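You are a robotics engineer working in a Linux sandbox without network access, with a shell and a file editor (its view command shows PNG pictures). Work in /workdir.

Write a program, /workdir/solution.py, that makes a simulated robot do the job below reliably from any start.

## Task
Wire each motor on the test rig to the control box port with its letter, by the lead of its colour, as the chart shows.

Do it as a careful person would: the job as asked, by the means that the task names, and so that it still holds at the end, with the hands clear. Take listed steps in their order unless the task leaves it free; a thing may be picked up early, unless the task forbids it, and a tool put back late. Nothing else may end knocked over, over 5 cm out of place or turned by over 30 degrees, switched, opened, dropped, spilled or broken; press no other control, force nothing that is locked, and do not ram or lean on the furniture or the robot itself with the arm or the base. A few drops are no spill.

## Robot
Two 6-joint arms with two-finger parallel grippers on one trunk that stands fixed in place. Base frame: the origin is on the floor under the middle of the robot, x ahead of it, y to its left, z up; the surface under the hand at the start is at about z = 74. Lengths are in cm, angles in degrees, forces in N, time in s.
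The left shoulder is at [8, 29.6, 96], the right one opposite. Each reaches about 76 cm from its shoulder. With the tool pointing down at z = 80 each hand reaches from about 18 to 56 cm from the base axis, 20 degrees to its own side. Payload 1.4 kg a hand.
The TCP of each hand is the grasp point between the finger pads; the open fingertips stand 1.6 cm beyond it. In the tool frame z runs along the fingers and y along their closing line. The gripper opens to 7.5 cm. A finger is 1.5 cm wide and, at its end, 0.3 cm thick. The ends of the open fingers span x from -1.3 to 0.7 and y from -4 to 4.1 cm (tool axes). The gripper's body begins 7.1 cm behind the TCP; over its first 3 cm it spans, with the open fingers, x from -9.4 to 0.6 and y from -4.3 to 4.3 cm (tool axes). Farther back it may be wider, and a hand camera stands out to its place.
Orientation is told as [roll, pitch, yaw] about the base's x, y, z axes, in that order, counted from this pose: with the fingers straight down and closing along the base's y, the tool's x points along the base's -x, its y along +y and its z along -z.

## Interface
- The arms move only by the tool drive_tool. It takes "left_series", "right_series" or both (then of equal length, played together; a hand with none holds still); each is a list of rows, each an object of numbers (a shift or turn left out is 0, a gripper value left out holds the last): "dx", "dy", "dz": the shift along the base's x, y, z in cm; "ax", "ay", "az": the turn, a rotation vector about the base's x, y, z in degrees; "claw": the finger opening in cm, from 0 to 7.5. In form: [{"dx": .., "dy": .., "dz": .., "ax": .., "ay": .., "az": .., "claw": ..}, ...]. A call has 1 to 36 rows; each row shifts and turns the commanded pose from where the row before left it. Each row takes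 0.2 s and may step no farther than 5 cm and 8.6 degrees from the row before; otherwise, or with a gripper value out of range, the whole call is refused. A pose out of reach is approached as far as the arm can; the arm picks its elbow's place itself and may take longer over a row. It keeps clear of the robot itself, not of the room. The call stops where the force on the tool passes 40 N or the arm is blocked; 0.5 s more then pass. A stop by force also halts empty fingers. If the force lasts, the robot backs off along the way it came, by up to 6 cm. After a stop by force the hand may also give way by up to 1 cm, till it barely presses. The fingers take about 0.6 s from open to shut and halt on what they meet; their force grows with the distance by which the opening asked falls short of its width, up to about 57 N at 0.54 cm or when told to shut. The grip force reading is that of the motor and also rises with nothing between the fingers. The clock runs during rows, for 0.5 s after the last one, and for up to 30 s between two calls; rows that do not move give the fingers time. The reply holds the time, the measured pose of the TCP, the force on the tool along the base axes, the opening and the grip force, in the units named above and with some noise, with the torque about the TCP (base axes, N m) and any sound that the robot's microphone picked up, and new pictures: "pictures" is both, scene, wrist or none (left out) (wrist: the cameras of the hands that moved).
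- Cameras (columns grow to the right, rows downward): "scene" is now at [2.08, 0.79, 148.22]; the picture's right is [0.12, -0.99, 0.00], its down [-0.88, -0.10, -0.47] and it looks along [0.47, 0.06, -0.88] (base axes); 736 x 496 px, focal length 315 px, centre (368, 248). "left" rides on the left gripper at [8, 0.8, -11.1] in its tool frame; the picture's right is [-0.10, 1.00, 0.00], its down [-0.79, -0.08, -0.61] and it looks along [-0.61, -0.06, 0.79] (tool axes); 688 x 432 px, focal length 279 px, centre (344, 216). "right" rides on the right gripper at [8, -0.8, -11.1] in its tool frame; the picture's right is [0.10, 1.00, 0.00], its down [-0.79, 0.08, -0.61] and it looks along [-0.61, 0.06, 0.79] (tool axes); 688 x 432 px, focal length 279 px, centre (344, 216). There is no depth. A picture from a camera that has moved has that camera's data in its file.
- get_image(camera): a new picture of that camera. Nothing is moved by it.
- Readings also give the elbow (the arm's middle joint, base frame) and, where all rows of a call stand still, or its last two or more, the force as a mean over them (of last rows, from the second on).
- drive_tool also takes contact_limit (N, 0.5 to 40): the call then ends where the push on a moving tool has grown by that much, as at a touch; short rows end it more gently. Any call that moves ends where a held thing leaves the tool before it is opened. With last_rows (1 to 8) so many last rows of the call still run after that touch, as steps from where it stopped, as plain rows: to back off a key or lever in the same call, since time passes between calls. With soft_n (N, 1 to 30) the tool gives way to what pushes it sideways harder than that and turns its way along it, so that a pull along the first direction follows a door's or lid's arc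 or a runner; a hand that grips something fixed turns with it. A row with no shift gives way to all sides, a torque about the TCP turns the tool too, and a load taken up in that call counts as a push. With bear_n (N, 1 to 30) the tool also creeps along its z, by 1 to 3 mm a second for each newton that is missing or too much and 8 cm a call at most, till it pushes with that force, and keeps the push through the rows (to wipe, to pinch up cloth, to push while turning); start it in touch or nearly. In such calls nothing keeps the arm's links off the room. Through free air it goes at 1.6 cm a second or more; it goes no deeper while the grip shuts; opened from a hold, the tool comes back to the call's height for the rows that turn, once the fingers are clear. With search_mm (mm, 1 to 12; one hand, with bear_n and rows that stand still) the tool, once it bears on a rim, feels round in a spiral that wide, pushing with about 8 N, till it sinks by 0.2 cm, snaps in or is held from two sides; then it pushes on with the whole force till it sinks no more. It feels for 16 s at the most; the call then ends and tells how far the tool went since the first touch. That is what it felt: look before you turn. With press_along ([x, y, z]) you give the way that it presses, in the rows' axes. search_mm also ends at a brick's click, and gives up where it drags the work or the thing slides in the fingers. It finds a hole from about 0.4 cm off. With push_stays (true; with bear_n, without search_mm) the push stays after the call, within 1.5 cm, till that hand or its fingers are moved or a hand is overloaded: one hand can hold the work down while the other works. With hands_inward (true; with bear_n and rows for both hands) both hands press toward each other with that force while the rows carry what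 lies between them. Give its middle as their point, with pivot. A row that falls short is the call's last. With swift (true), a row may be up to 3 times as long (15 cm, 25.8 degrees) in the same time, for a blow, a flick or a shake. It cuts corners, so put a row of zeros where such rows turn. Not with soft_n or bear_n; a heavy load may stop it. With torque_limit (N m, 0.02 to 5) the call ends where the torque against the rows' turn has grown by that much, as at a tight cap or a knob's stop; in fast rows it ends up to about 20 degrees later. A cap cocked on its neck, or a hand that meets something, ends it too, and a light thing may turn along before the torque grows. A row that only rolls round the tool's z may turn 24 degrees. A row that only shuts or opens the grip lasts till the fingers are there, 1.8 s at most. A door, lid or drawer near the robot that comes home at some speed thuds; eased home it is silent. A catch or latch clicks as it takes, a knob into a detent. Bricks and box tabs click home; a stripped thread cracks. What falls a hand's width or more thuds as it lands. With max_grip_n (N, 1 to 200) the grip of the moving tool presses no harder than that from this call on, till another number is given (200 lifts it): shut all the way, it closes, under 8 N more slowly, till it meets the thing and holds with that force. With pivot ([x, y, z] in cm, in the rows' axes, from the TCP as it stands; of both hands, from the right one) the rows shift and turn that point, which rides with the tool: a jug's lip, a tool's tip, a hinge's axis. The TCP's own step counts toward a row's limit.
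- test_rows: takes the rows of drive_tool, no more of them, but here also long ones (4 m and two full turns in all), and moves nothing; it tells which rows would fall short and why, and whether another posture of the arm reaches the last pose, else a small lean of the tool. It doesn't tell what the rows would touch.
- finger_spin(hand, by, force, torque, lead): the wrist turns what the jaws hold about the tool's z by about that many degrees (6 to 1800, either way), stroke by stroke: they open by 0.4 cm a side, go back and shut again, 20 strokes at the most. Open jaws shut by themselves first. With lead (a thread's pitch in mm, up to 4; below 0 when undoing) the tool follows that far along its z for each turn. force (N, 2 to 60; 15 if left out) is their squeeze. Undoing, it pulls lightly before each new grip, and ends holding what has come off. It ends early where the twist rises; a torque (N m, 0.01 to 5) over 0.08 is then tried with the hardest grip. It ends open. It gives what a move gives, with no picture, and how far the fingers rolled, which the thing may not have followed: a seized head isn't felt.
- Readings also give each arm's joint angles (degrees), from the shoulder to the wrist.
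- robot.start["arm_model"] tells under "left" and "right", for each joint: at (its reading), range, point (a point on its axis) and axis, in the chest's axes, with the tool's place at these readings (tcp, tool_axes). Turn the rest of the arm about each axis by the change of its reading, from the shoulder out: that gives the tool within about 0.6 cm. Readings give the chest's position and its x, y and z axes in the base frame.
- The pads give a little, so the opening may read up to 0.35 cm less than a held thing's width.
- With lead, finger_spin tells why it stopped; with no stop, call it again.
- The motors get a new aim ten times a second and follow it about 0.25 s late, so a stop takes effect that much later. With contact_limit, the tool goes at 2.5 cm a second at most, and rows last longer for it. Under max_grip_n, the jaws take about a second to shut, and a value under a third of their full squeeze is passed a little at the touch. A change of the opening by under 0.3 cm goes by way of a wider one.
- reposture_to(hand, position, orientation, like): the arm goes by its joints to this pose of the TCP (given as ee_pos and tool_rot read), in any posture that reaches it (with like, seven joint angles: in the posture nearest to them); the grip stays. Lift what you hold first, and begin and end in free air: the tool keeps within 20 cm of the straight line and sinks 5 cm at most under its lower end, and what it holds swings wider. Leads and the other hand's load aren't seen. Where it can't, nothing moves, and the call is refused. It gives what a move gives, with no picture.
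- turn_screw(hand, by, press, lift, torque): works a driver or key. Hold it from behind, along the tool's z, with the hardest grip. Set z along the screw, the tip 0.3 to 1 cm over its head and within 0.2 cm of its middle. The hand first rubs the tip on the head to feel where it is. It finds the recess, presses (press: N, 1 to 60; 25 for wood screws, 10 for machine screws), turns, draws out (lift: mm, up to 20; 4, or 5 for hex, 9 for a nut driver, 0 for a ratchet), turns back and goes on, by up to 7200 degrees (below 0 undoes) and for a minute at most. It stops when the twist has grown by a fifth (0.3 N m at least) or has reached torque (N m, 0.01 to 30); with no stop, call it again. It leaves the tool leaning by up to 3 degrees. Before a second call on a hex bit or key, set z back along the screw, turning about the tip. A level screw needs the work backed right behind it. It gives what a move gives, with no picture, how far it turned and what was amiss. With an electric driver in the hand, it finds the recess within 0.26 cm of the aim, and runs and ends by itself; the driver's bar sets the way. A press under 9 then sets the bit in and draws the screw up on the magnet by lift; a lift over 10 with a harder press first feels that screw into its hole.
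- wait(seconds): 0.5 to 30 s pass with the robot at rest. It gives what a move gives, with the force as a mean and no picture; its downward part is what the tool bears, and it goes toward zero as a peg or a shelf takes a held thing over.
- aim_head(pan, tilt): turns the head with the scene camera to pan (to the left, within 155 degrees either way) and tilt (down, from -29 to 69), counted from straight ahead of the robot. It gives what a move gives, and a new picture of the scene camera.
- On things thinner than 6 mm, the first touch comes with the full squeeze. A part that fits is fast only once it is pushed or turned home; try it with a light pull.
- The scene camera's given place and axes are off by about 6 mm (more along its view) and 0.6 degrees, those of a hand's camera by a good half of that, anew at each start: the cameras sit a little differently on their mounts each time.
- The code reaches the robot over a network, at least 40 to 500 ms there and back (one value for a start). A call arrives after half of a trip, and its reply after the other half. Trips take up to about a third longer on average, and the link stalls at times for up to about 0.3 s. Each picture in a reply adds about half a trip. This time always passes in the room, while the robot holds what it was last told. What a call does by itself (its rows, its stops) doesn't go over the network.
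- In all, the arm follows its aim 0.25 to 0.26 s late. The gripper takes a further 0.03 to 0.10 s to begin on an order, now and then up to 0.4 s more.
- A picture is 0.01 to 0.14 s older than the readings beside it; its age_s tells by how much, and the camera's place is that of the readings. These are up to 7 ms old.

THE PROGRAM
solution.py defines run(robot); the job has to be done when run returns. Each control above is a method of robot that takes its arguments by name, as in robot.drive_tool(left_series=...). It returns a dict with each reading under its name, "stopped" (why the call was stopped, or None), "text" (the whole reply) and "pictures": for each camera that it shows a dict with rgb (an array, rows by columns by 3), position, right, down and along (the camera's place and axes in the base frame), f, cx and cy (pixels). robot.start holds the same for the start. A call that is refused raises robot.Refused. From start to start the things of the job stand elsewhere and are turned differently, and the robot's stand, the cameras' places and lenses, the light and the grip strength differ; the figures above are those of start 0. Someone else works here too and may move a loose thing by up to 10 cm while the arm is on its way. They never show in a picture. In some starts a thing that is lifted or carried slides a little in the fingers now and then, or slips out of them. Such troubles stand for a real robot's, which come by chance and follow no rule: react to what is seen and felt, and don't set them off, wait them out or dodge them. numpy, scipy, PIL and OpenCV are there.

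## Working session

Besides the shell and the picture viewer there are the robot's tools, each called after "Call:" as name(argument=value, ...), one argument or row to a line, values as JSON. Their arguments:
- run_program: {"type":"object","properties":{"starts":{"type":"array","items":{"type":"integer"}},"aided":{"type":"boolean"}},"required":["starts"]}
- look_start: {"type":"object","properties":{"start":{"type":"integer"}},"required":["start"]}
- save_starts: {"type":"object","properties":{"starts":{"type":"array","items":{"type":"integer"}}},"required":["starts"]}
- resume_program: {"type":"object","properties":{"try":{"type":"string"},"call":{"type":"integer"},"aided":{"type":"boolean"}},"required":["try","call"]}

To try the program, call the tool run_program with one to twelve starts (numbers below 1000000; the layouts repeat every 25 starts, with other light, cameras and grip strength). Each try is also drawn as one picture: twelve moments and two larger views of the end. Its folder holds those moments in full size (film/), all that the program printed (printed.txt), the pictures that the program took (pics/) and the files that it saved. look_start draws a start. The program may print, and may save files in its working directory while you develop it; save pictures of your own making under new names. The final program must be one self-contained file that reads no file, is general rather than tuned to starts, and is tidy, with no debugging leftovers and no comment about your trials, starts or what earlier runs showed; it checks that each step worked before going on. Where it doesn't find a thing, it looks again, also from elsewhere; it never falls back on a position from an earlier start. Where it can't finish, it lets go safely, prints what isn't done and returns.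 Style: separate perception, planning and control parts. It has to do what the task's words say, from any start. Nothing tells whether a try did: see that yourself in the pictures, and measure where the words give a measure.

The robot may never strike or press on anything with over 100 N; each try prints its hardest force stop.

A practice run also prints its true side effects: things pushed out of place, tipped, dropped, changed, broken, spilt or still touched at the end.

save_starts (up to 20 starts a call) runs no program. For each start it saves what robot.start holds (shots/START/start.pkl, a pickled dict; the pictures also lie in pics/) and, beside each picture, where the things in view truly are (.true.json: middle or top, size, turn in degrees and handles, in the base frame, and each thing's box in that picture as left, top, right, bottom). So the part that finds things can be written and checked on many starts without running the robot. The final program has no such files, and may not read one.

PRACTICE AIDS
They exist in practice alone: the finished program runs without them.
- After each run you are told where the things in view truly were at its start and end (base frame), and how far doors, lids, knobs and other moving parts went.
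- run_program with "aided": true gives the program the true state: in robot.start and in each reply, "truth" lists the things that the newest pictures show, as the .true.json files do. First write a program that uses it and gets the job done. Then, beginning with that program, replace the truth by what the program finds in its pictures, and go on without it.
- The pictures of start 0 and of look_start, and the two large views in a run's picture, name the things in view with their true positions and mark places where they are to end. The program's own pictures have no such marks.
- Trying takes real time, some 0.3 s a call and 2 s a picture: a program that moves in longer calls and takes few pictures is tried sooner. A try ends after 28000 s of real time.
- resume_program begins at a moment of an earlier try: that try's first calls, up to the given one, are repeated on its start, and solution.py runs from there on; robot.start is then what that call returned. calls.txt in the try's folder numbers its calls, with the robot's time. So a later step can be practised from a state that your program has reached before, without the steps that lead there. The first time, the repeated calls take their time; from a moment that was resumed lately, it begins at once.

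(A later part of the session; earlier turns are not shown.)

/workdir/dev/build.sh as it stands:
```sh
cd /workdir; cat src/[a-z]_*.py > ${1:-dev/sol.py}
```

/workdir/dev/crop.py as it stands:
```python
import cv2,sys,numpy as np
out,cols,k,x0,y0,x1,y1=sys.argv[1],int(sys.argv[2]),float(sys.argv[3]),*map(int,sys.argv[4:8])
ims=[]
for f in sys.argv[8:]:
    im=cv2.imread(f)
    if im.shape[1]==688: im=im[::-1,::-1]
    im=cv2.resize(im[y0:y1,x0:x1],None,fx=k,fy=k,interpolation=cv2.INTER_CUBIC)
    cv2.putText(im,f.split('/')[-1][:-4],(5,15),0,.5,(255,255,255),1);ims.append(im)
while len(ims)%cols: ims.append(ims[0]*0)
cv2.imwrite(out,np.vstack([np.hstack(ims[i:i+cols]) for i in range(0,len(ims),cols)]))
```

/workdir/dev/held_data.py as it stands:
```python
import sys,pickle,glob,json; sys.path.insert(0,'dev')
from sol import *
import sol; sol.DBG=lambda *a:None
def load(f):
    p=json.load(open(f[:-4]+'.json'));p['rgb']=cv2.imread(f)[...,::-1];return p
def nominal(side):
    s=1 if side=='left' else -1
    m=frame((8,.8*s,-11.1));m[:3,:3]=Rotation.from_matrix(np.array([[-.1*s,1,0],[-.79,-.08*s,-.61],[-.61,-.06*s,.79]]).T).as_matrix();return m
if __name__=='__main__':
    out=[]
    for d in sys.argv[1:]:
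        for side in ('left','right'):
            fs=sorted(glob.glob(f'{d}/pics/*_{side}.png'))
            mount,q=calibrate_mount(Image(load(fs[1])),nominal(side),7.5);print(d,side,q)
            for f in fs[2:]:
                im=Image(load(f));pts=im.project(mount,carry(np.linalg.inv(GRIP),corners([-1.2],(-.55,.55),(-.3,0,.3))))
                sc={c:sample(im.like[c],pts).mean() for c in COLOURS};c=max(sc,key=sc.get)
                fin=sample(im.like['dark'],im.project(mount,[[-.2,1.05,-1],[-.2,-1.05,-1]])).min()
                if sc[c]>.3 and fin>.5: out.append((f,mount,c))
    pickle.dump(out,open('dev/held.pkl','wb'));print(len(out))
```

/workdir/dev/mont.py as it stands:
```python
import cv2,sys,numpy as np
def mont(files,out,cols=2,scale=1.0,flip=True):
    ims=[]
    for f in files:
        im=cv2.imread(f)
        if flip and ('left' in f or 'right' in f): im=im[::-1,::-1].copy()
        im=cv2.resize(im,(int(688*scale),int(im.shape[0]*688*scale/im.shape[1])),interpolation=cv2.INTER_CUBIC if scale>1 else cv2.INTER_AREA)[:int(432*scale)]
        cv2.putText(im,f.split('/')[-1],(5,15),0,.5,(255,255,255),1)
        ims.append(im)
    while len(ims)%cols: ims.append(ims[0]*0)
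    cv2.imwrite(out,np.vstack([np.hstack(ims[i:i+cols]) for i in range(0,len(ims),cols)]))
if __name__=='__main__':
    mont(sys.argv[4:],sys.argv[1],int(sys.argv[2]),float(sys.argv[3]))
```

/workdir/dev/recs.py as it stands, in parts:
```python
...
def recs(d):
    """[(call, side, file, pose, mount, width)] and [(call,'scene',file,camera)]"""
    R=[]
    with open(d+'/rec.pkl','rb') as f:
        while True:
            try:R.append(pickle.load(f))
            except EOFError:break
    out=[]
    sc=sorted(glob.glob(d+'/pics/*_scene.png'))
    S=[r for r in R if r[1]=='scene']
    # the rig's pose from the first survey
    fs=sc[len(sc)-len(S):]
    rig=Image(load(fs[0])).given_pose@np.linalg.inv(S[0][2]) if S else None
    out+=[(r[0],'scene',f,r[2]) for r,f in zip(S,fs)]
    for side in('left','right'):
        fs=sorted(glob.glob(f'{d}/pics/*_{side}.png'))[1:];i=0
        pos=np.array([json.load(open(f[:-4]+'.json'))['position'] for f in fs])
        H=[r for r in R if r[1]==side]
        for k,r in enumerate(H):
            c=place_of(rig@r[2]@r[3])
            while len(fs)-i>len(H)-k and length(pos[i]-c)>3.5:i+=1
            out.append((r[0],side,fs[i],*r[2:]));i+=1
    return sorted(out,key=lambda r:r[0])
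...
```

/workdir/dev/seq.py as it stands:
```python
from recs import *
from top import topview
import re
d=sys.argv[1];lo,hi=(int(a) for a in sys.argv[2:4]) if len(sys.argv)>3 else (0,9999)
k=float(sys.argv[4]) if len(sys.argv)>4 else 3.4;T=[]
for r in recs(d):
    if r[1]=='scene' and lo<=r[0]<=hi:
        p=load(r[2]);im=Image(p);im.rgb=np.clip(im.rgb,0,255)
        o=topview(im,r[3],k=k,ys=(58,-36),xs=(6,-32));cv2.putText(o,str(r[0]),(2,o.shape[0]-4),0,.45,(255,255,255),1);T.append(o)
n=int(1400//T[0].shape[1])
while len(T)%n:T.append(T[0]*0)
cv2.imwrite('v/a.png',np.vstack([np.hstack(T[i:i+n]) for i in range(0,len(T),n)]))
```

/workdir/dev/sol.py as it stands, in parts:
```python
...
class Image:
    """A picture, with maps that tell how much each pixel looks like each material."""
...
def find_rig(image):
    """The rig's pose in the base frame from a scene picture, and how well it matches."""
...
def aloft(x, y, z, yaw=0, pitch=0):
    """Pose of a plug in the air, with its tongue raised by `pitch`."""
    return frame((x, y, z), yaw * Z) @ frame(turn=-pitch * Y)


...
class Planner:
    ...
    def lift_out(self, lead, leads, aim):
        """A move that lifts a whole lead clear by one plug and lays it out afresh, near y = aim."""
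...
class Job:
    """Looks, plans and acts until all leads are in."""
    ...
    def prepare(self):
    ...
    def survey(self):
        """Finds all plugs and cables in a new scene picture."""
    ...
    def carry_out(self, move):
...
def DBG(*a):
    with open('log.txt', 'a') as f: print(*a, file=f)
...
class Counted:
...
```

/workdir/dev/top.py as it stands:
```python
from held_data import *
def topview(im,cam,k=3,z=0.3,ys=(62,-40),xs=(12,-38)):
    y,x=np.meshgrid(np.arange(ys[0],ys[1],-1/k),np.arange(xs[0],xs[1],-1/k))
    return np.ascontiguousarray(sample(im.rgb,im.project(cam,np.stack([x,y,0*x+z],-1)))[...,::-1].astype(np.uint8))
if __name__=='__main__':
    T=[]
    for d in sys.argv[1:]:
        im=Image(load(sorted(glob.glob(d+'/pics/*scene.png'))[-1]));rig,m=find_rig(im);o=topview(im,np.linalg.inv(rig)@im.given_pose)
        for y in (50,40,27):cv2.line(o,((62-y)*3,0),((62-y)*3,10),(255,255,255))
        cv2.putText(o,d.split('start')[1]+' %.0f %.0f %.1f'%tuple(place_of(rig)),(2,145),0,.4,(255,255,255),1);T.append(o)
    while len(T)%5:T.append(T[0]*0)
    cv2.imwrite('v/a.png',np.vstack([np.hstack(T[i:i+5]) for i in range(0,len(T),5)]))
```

```bash
cd /workdir; cat > dev/seq2.py <<'E'
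from recs import *
from top import topview
T=[];k=4.6
for d in sys.argv[1:]:
    R=[r for r in recs(d) if r[1]=='scene'];fs=sorted(glob.glob(d+'/pics/*_scene.png'))[2:]
    im0=Image(load(fs[0]));rig,_=find_rig(im0);row=[]
    sel=[fs[0],fs[4] if len(fs)>4 else fs[-1],fs[-1]]
    for f in sel:
        im=Image(load(f));im.rgb=np.clip(im.rgb,0,255);o=topview(im,np.linalg.inv(rig)@im.given_pose,k=k,ys=(58,-36),xs=(6,-32));cv2.putText(o,d[9:]+' '+f[-13:-10],(2,o.shape[0]-4),0,.45,(255,255,255),1);row.append(o)
    T.append(np.hstack(row))
cv2.imwrite('v/a.png',np.vstack(T))
E
python3 dev/seq2.py runs/015_start{8,16,22,0}; for s in 8 16 22 0; do grep -v "^look\|^plug\|^down\|^rig" runs/015_start$s/log.txt | cut -c1-170; done
```

```text
k 1
survey r00(-11,-14,2)(-10,-20,0) g00(-6,4,-22)(-8,-2,-25) b00(-9,24,36)(-5,19,39) y00(-11,11,-28)(-15,6,-38) call 8
lift blue 0.16 [array([-13.,  16.,  43.]), array([-12.,  32.,  43.])]
MOVE blue left usual [-8.8  24.01] 36 0 -> [-7. 48.] 0 slot None
width 1.48
k 0.3
survey r00(-10,-14,3)(-10,-20,0) g00(-5,12,-60)(-11,5,-60) b00(-7,49,-1)(-16,32,-48) y00(-11,19,-51)(-13,18,-112) call 22
lift yellow 2.58 [array([-13.,  26.,  43.]), array([-12.,  22.,  43.])]
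MOVE yellow left usual [-11.23  19.08] -51 0 -> [-7. 38.] 0 slot None
width 1.52
lag [ 1.17  0.58  0.8   2.21 -0.51  1.51] [] call 26
survey r00(-10,-14,3)(-10,-20,0) g00(-12,28,-69) b00(-7,49,-4)(-17,31,-53) y00(-8,40,33)(-18,22,-112) call 37
k 1
survey r00(-6,-14,-34)(-10,-19,-35) g00(-6,3,0)(-6,-3,-0) b00(-7,25,-1)(-8,22,8) y00(-7,15,-31)(-13,11,-95) call 8
lift blue 3.82 [array([-13.,  24.,  43.]), array([-12.,  36.,  43.])]
MOVE blue left usual [-6.77 25.06] -1 0 -> [-7. 20.] 0 slot None
width 1.5
k 0.3
survey r00(-6,-14,-32)(-10,-19,-36) g00(-6,3,0)(-6,-3,-0) b00(-15,38,118)(-8,19,-62) y00(-7,14,-41)(-12,13,-93) call 23
lift yellow 2.3 [array([-13.,  21.,  43.]), array([-12.,  26.,  43.])]
MOVE yellow left usual [-6.86 14.12] -41 0 -> [-7. 10.] 0 slot None
width 1.5
survey r00(-6,-14,-32)(-10,-19,-34) g00(-6,3,0)(-6,-3,-0) b00(-15,38,118)(-8,19,-62) y00(-18,25,60)(-7,10,17) call 37
k 1
survey r00(-7,-23,-6)(-7,-29,-4) g00(-14,-6,18)(-12,-12,23) b00(-10,28,18)(-7,23,15) y00(-7,16,-18)(-12,10,-21) call 8
lift blue 3.16 [array([-13.,  24.,  43.]), array([-12.,  36.,  43.])]
MOVE blue left usual [-9.57 28.15] 18 0 -> [-7. 20.] 0 slot None
width 1.49
k 0.3
survey r00(-7,-23,-6)(-7,-29,-4) g00(-14,-6,18)(-12,-12,23) b00(-16,39,127)(-8,19,-64) y00(-6,16,-44)(-12,10,-53) call 22
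lift yellow 0.8 [array([-13.,  19.,  43.]), array([-12.,  16.,  43.])]
MOVE yellow left usual [-6.42 15.78] -44 0 -> [-7.  0.] 0 slot None
SETBACK the yellow plug is not where it was call 23
survey r00(-7,-23,-6)(-7,-29,-4) g00(-14,-6,18)(-12,-12,21) b00(-16,39,127)(-8,19,-62) y00(-6,16,-42)(-12,10,-52) call 25
k 1
survey r00(-10,-14,-12)(-11,-20,-9) g00(-7,-1,-9)(-8,-7,-10) b00(-6,30,10)(-5,24,10) y00(-12,13,-12)(-13,7,-8) call 8
lift blue 0.1 [array([-13.,  26.,  43.]), array([-12.,  32.,  43.])]
MOVE blue left usual [-6.06 29.99] 10 0 -> [-7. 48.] 0 slot None
width 1.48
k 0.3
survey r00(-10,-14,-12)(-11,-20,-9) g00(-7,-1,-9)(-8,-7,-10) b00(-7,48,33)(-18,28,-96) y00(-12,13,-12)(-13,7,-8) call 22
lift yellow 0.27 [array([-13.,  11.,  43.]), array([-12.,   8.,  43.])]
MOVE yellow left usual [-12.38  12.55] -12 0 -> [-7. 24.] 0 slot None
width 1.51
survey r00(-10,-14,-12)(-11,-20,-9) g00(-7,-1,-9)(-8,-7,-10) b00(-7,48,35)(-18,28,-93) y00(-7,24,-2)(-17,9,-59) call 36
```

View /workdir/v/a.png

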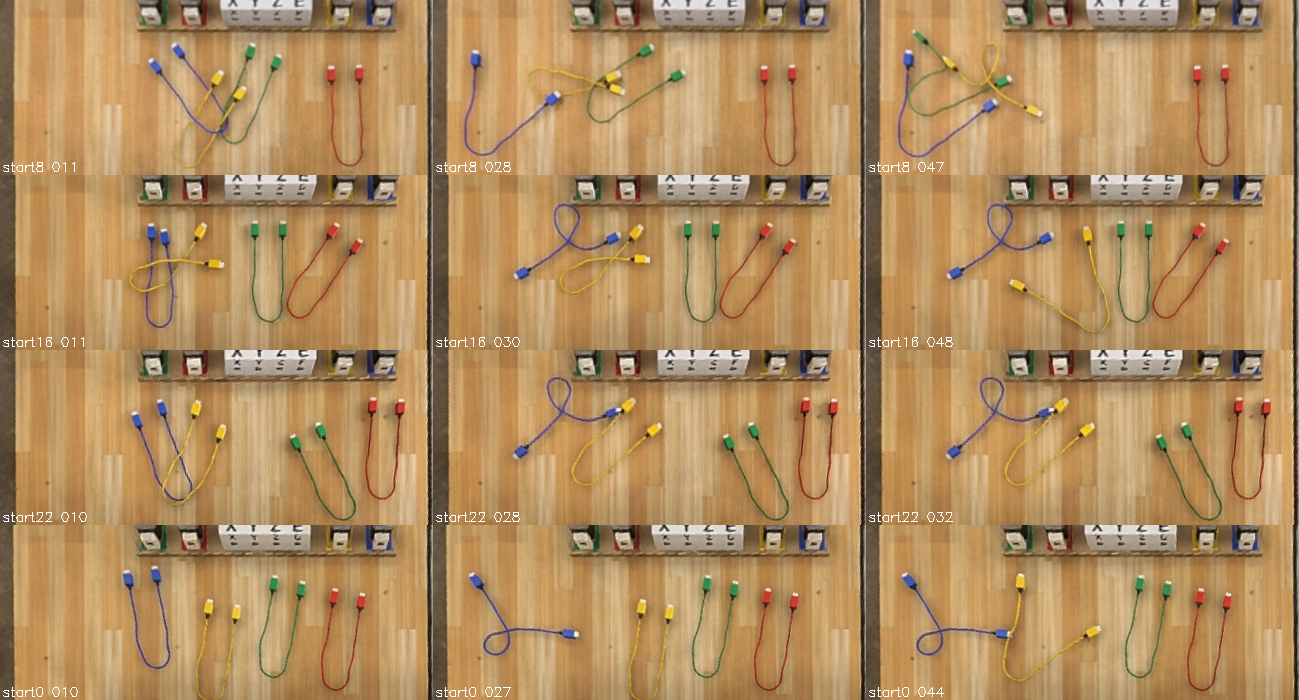

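View /workdir/runs/015_start8/film.png

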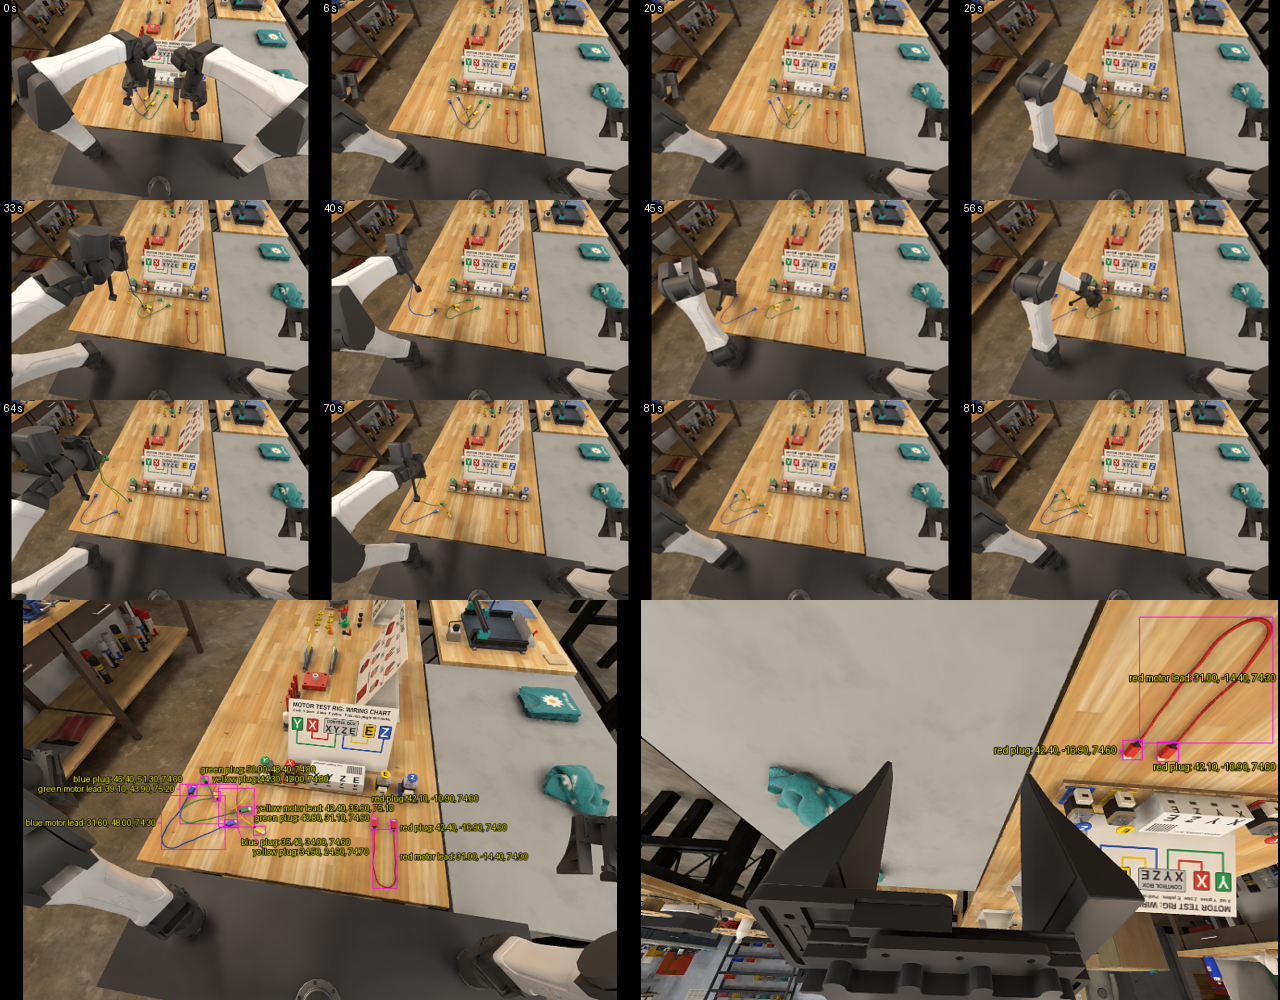

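```bash
cd /workdir; F=""; for s in 0 16 8; do a=($(ls runs/015_start$s/pics/*scene.png)); F="$F ${a[3]} ${a[4]} ${a[5]} ${a[7]} ${a[8]} ${a[9]}"; done; python3 dev/crop.py v/a.png 6 1.0 150 130 385 370 $F; python3 - <<'E'
import cv2
a=cv2.imread('/workdir/v/a.png');print(a.shape)
E
ls runs/015_start0/pics/*scene.png | tr '\n' ' '
```

```text
(720, 1410, 3)
runs/015_start0/pics/000_scene.png runs/015_start0/pics/003_scene.png runs/015_start0/pics/010_scene.png runs/015_start0/pics/017_scene.png runs/015_start0/pics/019_scene.png runs/015_start0/pics/021_scene.png runs/015_start0/pics/027_scene.png runs/015_start0/pics/034_scene.png runs/015_start0/pics/036_scene.png runs/015_start0/pics/038_scene.png runs/015_start0/pics/044_scene.png 
```

View /workdir/v/a.png

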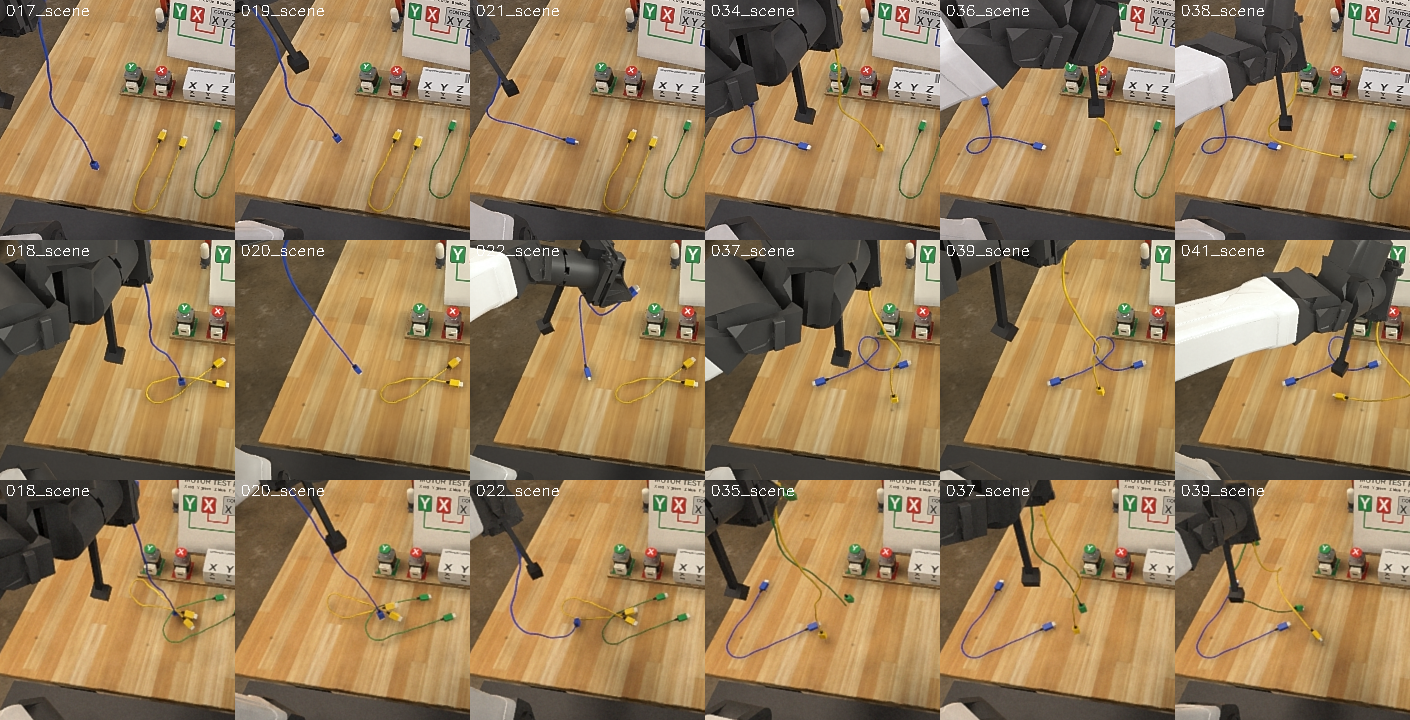

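```bash
cd /workdir; cat > dev/ex3.py <<'E'

V={'A':((-12,2,44,16,40),(-10,6,35,16,35),(-8,13,26,15,25),(-7,19,16,9,10),(-7,20,7,0,0),(-7,18,.6,0,0)),
   'B':((-9,2,44,0,40),(-9,6,35,0,35),(-9,13,26,0,25),(-9,19,16,0,10),(-8,20,7,0,0),(-7,18,.6,0,0)),
   'C':((-7,2,44,-25,40),(-8,6,35,-25,35),(-10,13,26,-25,25),(-10,19,16,-15,10),(-8,20,7,0,0),(-7,18,.6,0,0)),
   'D':((-3,0,44,0,40),(-7,2,35,0,35),(-12,7,26,0,25),(-13,15,16,0,10),(-9,20,7,0,0),(-7,18,.6,0,0))}
def run(robot):
    global LAYOUTS
    job=Job(Counted(robot));job.prepare();L={l.colour:l for l in job.leads}
    first=int(robot.start['pictures']['scene']['rgb'].sum())%4
    for i in range(8):
        v='ABCD'[(i+first)%4]
        LAYOUTS=np.array([[aloft(x,y+a,z,yaw,p) for x,a,z,yaw,p in V[v]] for y in (26,28)]);job.planner.spot_costs={};DBG('variant',v)
        job.survey();m=job.planner.lift_out(L['blue'],job.leads,40)
        if m: job.carry_out(m)
    job.survey()
E
sed -i '/arm.robot.get_image(camera="scene")  # DBG/d' src/d_control.py; sh dev/build.sh; cat dev/sol.py dev/ex3.py > solution.py
```

```text
(no output)
```

Call:
run_program(
  starts=[0,25,50,75],
)

```text
start 0: the program ran to its end; ended at 225 s after 92 calls; force stops 0; side effects: none; picture: runs/016_start0/film.png
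truly, at the start (base frame, cm): blue motor lead middle [35.8, 33.2, 74.3]; blue plug middle [46.5, 37.9, 74.6], turned -81.0 degrees; blue plug middle [47.4, 31.9, 74.6], turned -81.0 degrees; yellow motor lead middle [28.6, 19.8, 74.3]; yellow plug middle [40.3, 20.7, 74.6], turned -101.0 degrees; yellow plug middle [39.1, 14.8, 74.6], turned -101.0 degrees; green motor lead middle [33.8, 6.0, 74.3]; green plug middle [45.5, 6.6, 74.6], turned -102.0 degrees; green plug middle [44.2, 0.8, 74.6], turned -102.0 degrees; red motor lead middle [31.0, -7.4, 74.3]; red plug middle [42.6, -6.3, 74.6], turned -100.0 degrees; red plug middle [41.6, -12.2, 74.6], turned -100.0 degrees
truly, at the end (base frame, cm): blue motor lead middle [34.5, 48.1, 76.1]; blue plug middle [45.5, 54.1, 74.9], turned -153.0 degrees; blue plug middle [41.7, 37.4, 74.8], turned -96.0 degrees; yellow motor lead middle [28.6, 19.8, 74.3]; yellow plug middle [40.3, 20.7, 74.6], turned -101.0 degrees; yellow plug middle [39.1, 14.8, 74.6], turned -101.0 degrees; green motor lead middle [33.8, 6.0, 74.3]; green plug middle [45.5, 6.6, 74.6], turned -102.0 degrees; green plug middle [44.2, 0.8, 74.6], turned -102.0 degrees; red motor lead middle [31.0, -7.4, 74.3]; red plug middle [42.6, -6.3, 74.6], turned -100.0 degrees; red plug middle [41.6, -12.2, 74.6], turned -100.0 degrees

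start 25: the program ran to its end; ended at 230 s after 93 calls; force stops 0; side effects: none; picture: runs/016_start25/film.png
truly, at the start (base frame, cm): blue motor lead middle [35.8, 33.2, 74.3]; blue plug middle [46.5, 37.9, 74.6], turned -81.0 degrees; blue plug middle [47.4, 31.9, 74.6], turned -81.0 degrees; yellow motor lead middle [28.6, 19.8, 74.3]; yellow plug middle [40.3, 20.7, 74.6], turned -101.0 degrees; yellow plug middle [39.1, 14.8, 74.6], turned -101.0 degrees; green motor lead middle [33.8, 6.0, 74.3]; green plug middle [45.5, 6.6, 74.6], turned -102.0 degrees; green plug middle [44.2, 0.8, 74.6], turned -102.0 degrees; red motor lead middle [31.0, -7.4, 74.3]; red plug middle [42.6, -6.3, 74.6], turned -100.0 degrees; red plug middle [41.6, -12.2, 74.6], turned -100.0 degrees
truly, at the end (base frame, cm): blue motor lead middle [32.3, 50.8, 74.4]; blue plug middle [38.4, 38.5, 74.6], turned 41.0 degrees; blue plug middle [45.5, 53.9, 74.6], turned 86.0 degrees; yellow motor lead middle [28.6, 19.8, 74.3]; yellow plug middle [40.3, 20.7, 74.6], turned -101.0 degrees; yellow plug middle [39.1, 14.8, 74.6], turned -101.0 degrees; green motor lead middle [33.8, 6.0, 74.3]; green plug middle [45.5, 6.6, 74.6], turned -102.0 degrees; green plug middle [44.2, 0.8, 74.6], turned -102.0 degrees; red motor lead middle [31.0, -7.4, 74.3]; red plug middle [42.6, -6.3, 74.6], turned -100.0 degrees; red plug middle [41.6, -12.2, 74.6], turned -100.0 degrees

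start 50: the program ran to its end; ended at 230 s after 94 calls; force stops 0; side effects: none; picture: runs/016_start50/film.png
truly, at the start (base frame, cm): blue motor lead middle [35.8, 33.2, 74.3]; blue plug middle [46.5, 37.9, 74.6], turned -81.0 degrees; blue plug middle [47.4, 31.9, 74.6], turned -81.0 degrees; yellow motor lead middle [28.6, 19.8, 74.3]; yellow plug middle [40.3, 20.7, 74.6], turned -101.0 degrees; yellow plug middle [39.1, 14.8, 74.6], turned -101.0 degrees; green motor lead middle [33.8, 6.0, 74.3]; green plug middle [45.5, 6.6, 74.6], turned -102.0 degrees; green plug middle [44.2, 0.8, 74.6], turned -102.0 degrees; red motor lead middle [31.0, -7.4, 74.3]; red plug middle [42.6, -6.3, 74.6], turned -100.0 degrees; red plug middle [41.6, -12.2, 74.6], turned -100.0 degrees
truly, at the end (base frame, cm): blue motor lead middle [32.2, 53.7, 74.4]; blue plug middle [37.0, 41.7, 74.6], turned 42.0 degrees; blue plug middle [45.6, 53.8, 74.6], turned 74.0 degrees; yellow motor lead middle [28.6, 19.8, 74.3]; yellow plug middle [40.3, 20.7, 74.6], turned -101.0 degrees; yellow plug middle [39.1, 14.8, 74.6], turned -101.0 degrees; green motor lead middle [33.8, 6.0, 74.3]; green plug middle [45.5, 6.6, 74.6], turned -102.0 degrees; green plug middle [44.2, 0.8, 74.6], turned -102.0 degrees; red motor lead middle [31.0, -7.4, 74.3]; red plug middle [42.6, -6.3, 74.6], turned -100.0 degrees; red plug middle [41.6, -12.2, 74.6], turned -100.0 degrees

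start 75: the program ran to its end; ended at 245 s after 92 calls; force stops 0; side effects: none; picture: runs/016_start75/film.png
truly, at the start (base frame, cm): blue motor lead middle [35.8, 33.2, 74.3]; blue plug middle [46.5, 37.9, 74.6], turned -81.0 degrees; blue plug middle [47.4, 31.9, 74.6], turned -81.0 degrees; yellow motor lead middle [28.6, 19.8, 74.3]; yellow plug middle [40.3, 20.7, 74.6], turned -101.0 degrees; yellow plug middle [39.1, 14.8, 74.6], turned -101.0 degrees; green motor lead middle [33.8, 6.0, 74.3]; green plug middle [45.5, 6.6, 74.6], turned -102.0 degrees; green plug middle [44.2, 0.8, 74.6], turned -102.0 degrees; red motor lead middle [31.0, -7.4, 74.3]; red plug middle [42.6, -6.3, 74.6], turned -100.0 degrees; red plug middle [41.6, -12.2, 74.6], turned -100.0 degrees
truly, at the end (base frame, cm): blue motor lead middle [32.6, 54.5, 74.4]; blue plug middle [38.7, 44.1, 74.6], turned 52.0 degrees; blue plug middle [45.7, 53.8, 74.6], turned 72.0 degrees; yellow motor lead middle [28.6, 19.8, 74.3]; yellow plug middle [40.3, 20.7, 74.6], turned -101.0 degrees; yellow plug middle [39.1, 14.8, 74.6], turned -101.0 degrees; green motor lead middle [33.8, 6.0, 74.3]; green plug middle [45.5, 6.6, 74.6], turned -102.0 degrees; green plug middle [44.2, 0.8, 74.6], turned -102.0 degrees; red motor lead middle [31.0, -7.4, 74.3]; red plug middle [42.6, -6.3, 74.6], turned -100.0 degrees; red plug middle [41.6, -12.2, 74.6], turned -100.0 degrees
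```

```bash
cd /workdir; cat > dev/t16.py <<'E'
from recs import *
from top import topview
rows=[]
for d in sys.argv[1:]:
    V=[];cur='-'
    for l in open(d+'/log.txt'):
        if l.startswith('survey'):V.append(cur);cur=nxt
        if l.startswith('variant'):nxt=l.split()[1]
        if l.startswith('SETBACK'):cur+='!';print(d,l.strip())
        if l.startswith('width') and float(l.split()[1])<1.3:cur+='s'
    row=[]
    for r,v in zip([r for r in recs(d) if r[1]=='scene'][1:],V[1:]):
        im=Image(load(r[2]));im.rgb=np.clip(im.rgb,0,255);o=topview(im,r[3],k=4.8,ys=(56,20),xs=(4,-32));cv2.putText(o,v,(2,15),0,.6,(255,255,255),2);row.append(o)
    rows.append(np.hstack(row))
cv2.imwrite('v/a.png',np.vstack(rows))
E
python3 dev/t16.py runs/016_start{0,25,50,75}
```

```text
(no output)
```

View /workdir/v/a.png

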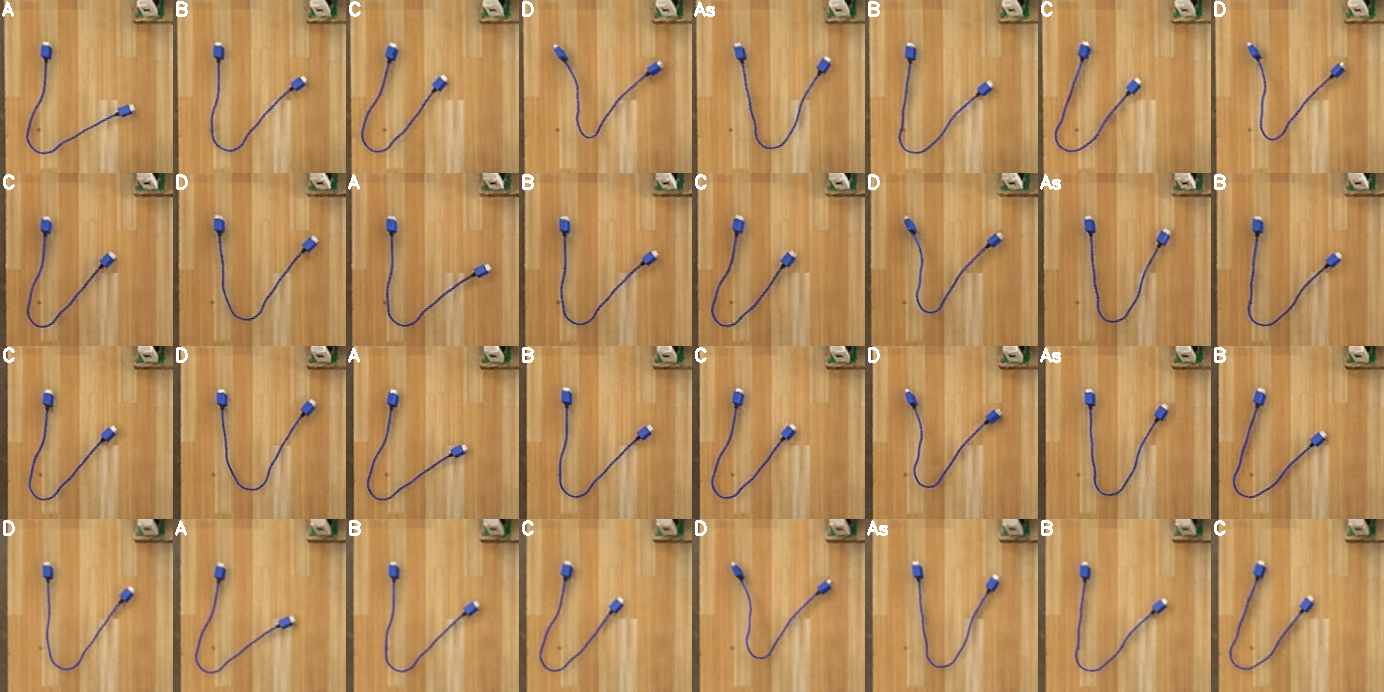

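```bash
cd /workdir; python3 dev/lg.py runs/014_start3 | tail -24 | cut -c1-230 | grep -v before; python3 dev/seq.py runs/014_start3 250 400 3.7
```

```text
#191 yL (-12,3,52)>slot0 | al-0.1,-0.03,0.01 h0.1,-0.13,-3 T0.12,-0.11,0.06 P7:0.32,-0.06,0.05 P15:0.82,-0.16,0.04 SNAP
#208 bL (-13,34,0)>(-7,20,25) lag [0.7 0.11 0.83 -0.14 -1.5 0.13] [] call 216
#217 bL (-10,39,45)>(-13,26,0) lag [0.27 0.53 0.93 0.55 0.15 0.5] [] call 225
#226 bL (-8,19,3)>(-13,4,-25)
#235 bL (-12,26,25)>(-7,10,0)
#244 bL (-13,5,-29)>(-7,-10,0) lag [0.44 -0.14 0.93 -0.34 -0.82 -0.24] [] call 252
#253 bL (-7,11,15)>slot0 SETBACK the rig is not seen call 257
#261 bL (-8,-1,0)>slot0 SETBACK the rig is not seen call 266
#270 bR (-7,-1,-1)>slot0 SETBACK the rig is not seen call 275
#279 bL (-7,-2,-2) sk-12>slot0 SETBACK the rig is not seen call 283
#287 bR (-7,-1,2) sk-12>slot0 SETBACK the rig is not seen call 293
#297 bL (-7,-2,-3) sk12>slot0 SETBACK the rig is not seen call 301
#305 bR (-7,-2,0) sk12>slot0 | al0.1,-0.06,-0. h-0.,-0.09,-1 T0.05,0.21,0.1 P7:0.23,0.09,0.11 P15:0.76,0.19,0.04 SNAP
#317 bR (-7,-11,-7)>slot1 SETBACK the rig is not seen call 321
#325 bR (-7,-24,-41)>slot1 SETBACK the rig is not seen call 329
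 end: r11 g11 b00(-27,-27,70) y11 call 333
```

View /workdir/v/a.png

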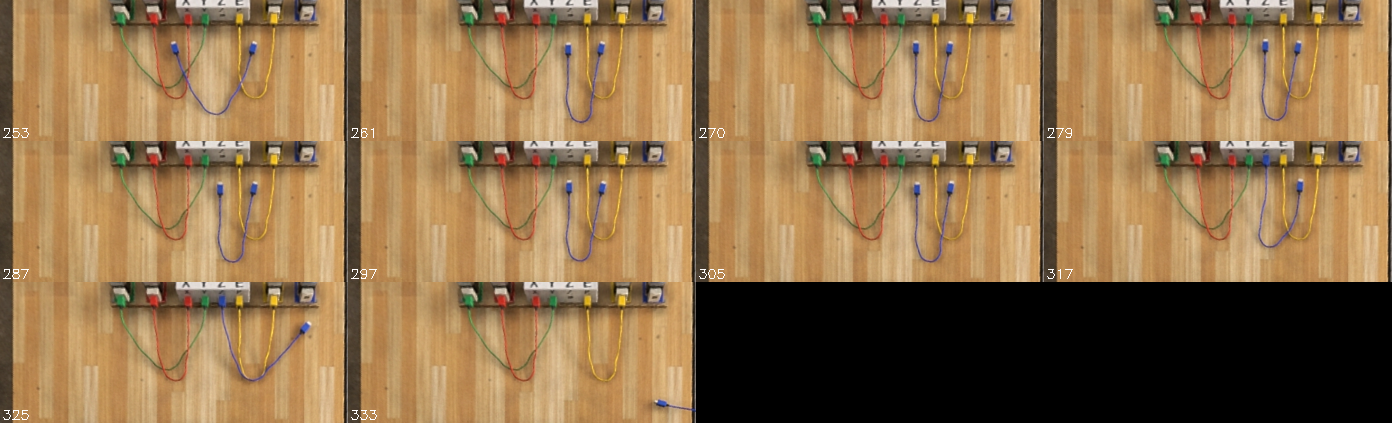

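```bash
cd /workdir; tail -14 runs/014_start3/log.txt | cut -c1-200; tail -9 runs/014_start3/calls.txt | tr '\n' ';'; a=($(ls runs/014_start3/pics/*right.png | tail -3)); python3 dev/mont.py v/a.png 2 0.8 ${a[1]} ${a[2]} runs/014_start3/film/11*.png runs/014_start3/film/10*.png
```

```text
SETBACK the rig is not seen call 321
survey r11 g11 b10(-7,-24,-41) y11 call 325
plan blue None 1.0
MOVE blue right usual [ -6.6  -24.18] -41 0 -> [ -7. -24.] 0 slot 1
look right [ -7.91 -22.93   5.01] [ 0.01  0.12  0.12  0.16 -0.35 -0.5 ] 64 96 call 326
plug [ -6.36 -24.22   0.6 ] -42 False [ 0.24 -0.03  0.    0.    0.   -0.27]
down [ 0.04  0.02 -0.13]
width 1.5
look right [ -7.04 -23.57   1.8 ] [ 0.01  0.15  0.04 -0.05  0.07  0.01] 61 87 call 328
held [-0.03  0.01 -0.01 -0.44 -0.66  0.26] [-0.01  0.02 -0.01  0.01  0.14 -0.06] 3.4 20 26
look right [ -4.65 -24.24   5.03] [-0.05 -0.14  0.05 -0.02  0.27  0.11] 80 176 call 329
held [-0.12 -0.01  0.11 -0.47 -0.26 -0.08] [-0.04 -0.03  0.02 -0.13 -1.1   0.31] 3.8 19 25
SETBACK the rig is not seen call 329
survey r11 g11 b00(-27,-27,70) y11 call 333
325 714.4 s get_image;326 718.1 s drive_tool;327 720.1 s drive_tool;328 721.1 s drive_tool;329 724.7 s drive_tool;330 727.5 s drive_tool;331 728.6 s drive_tool;332 732.2 s drive_tool;333 732.4 s get_image;
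```

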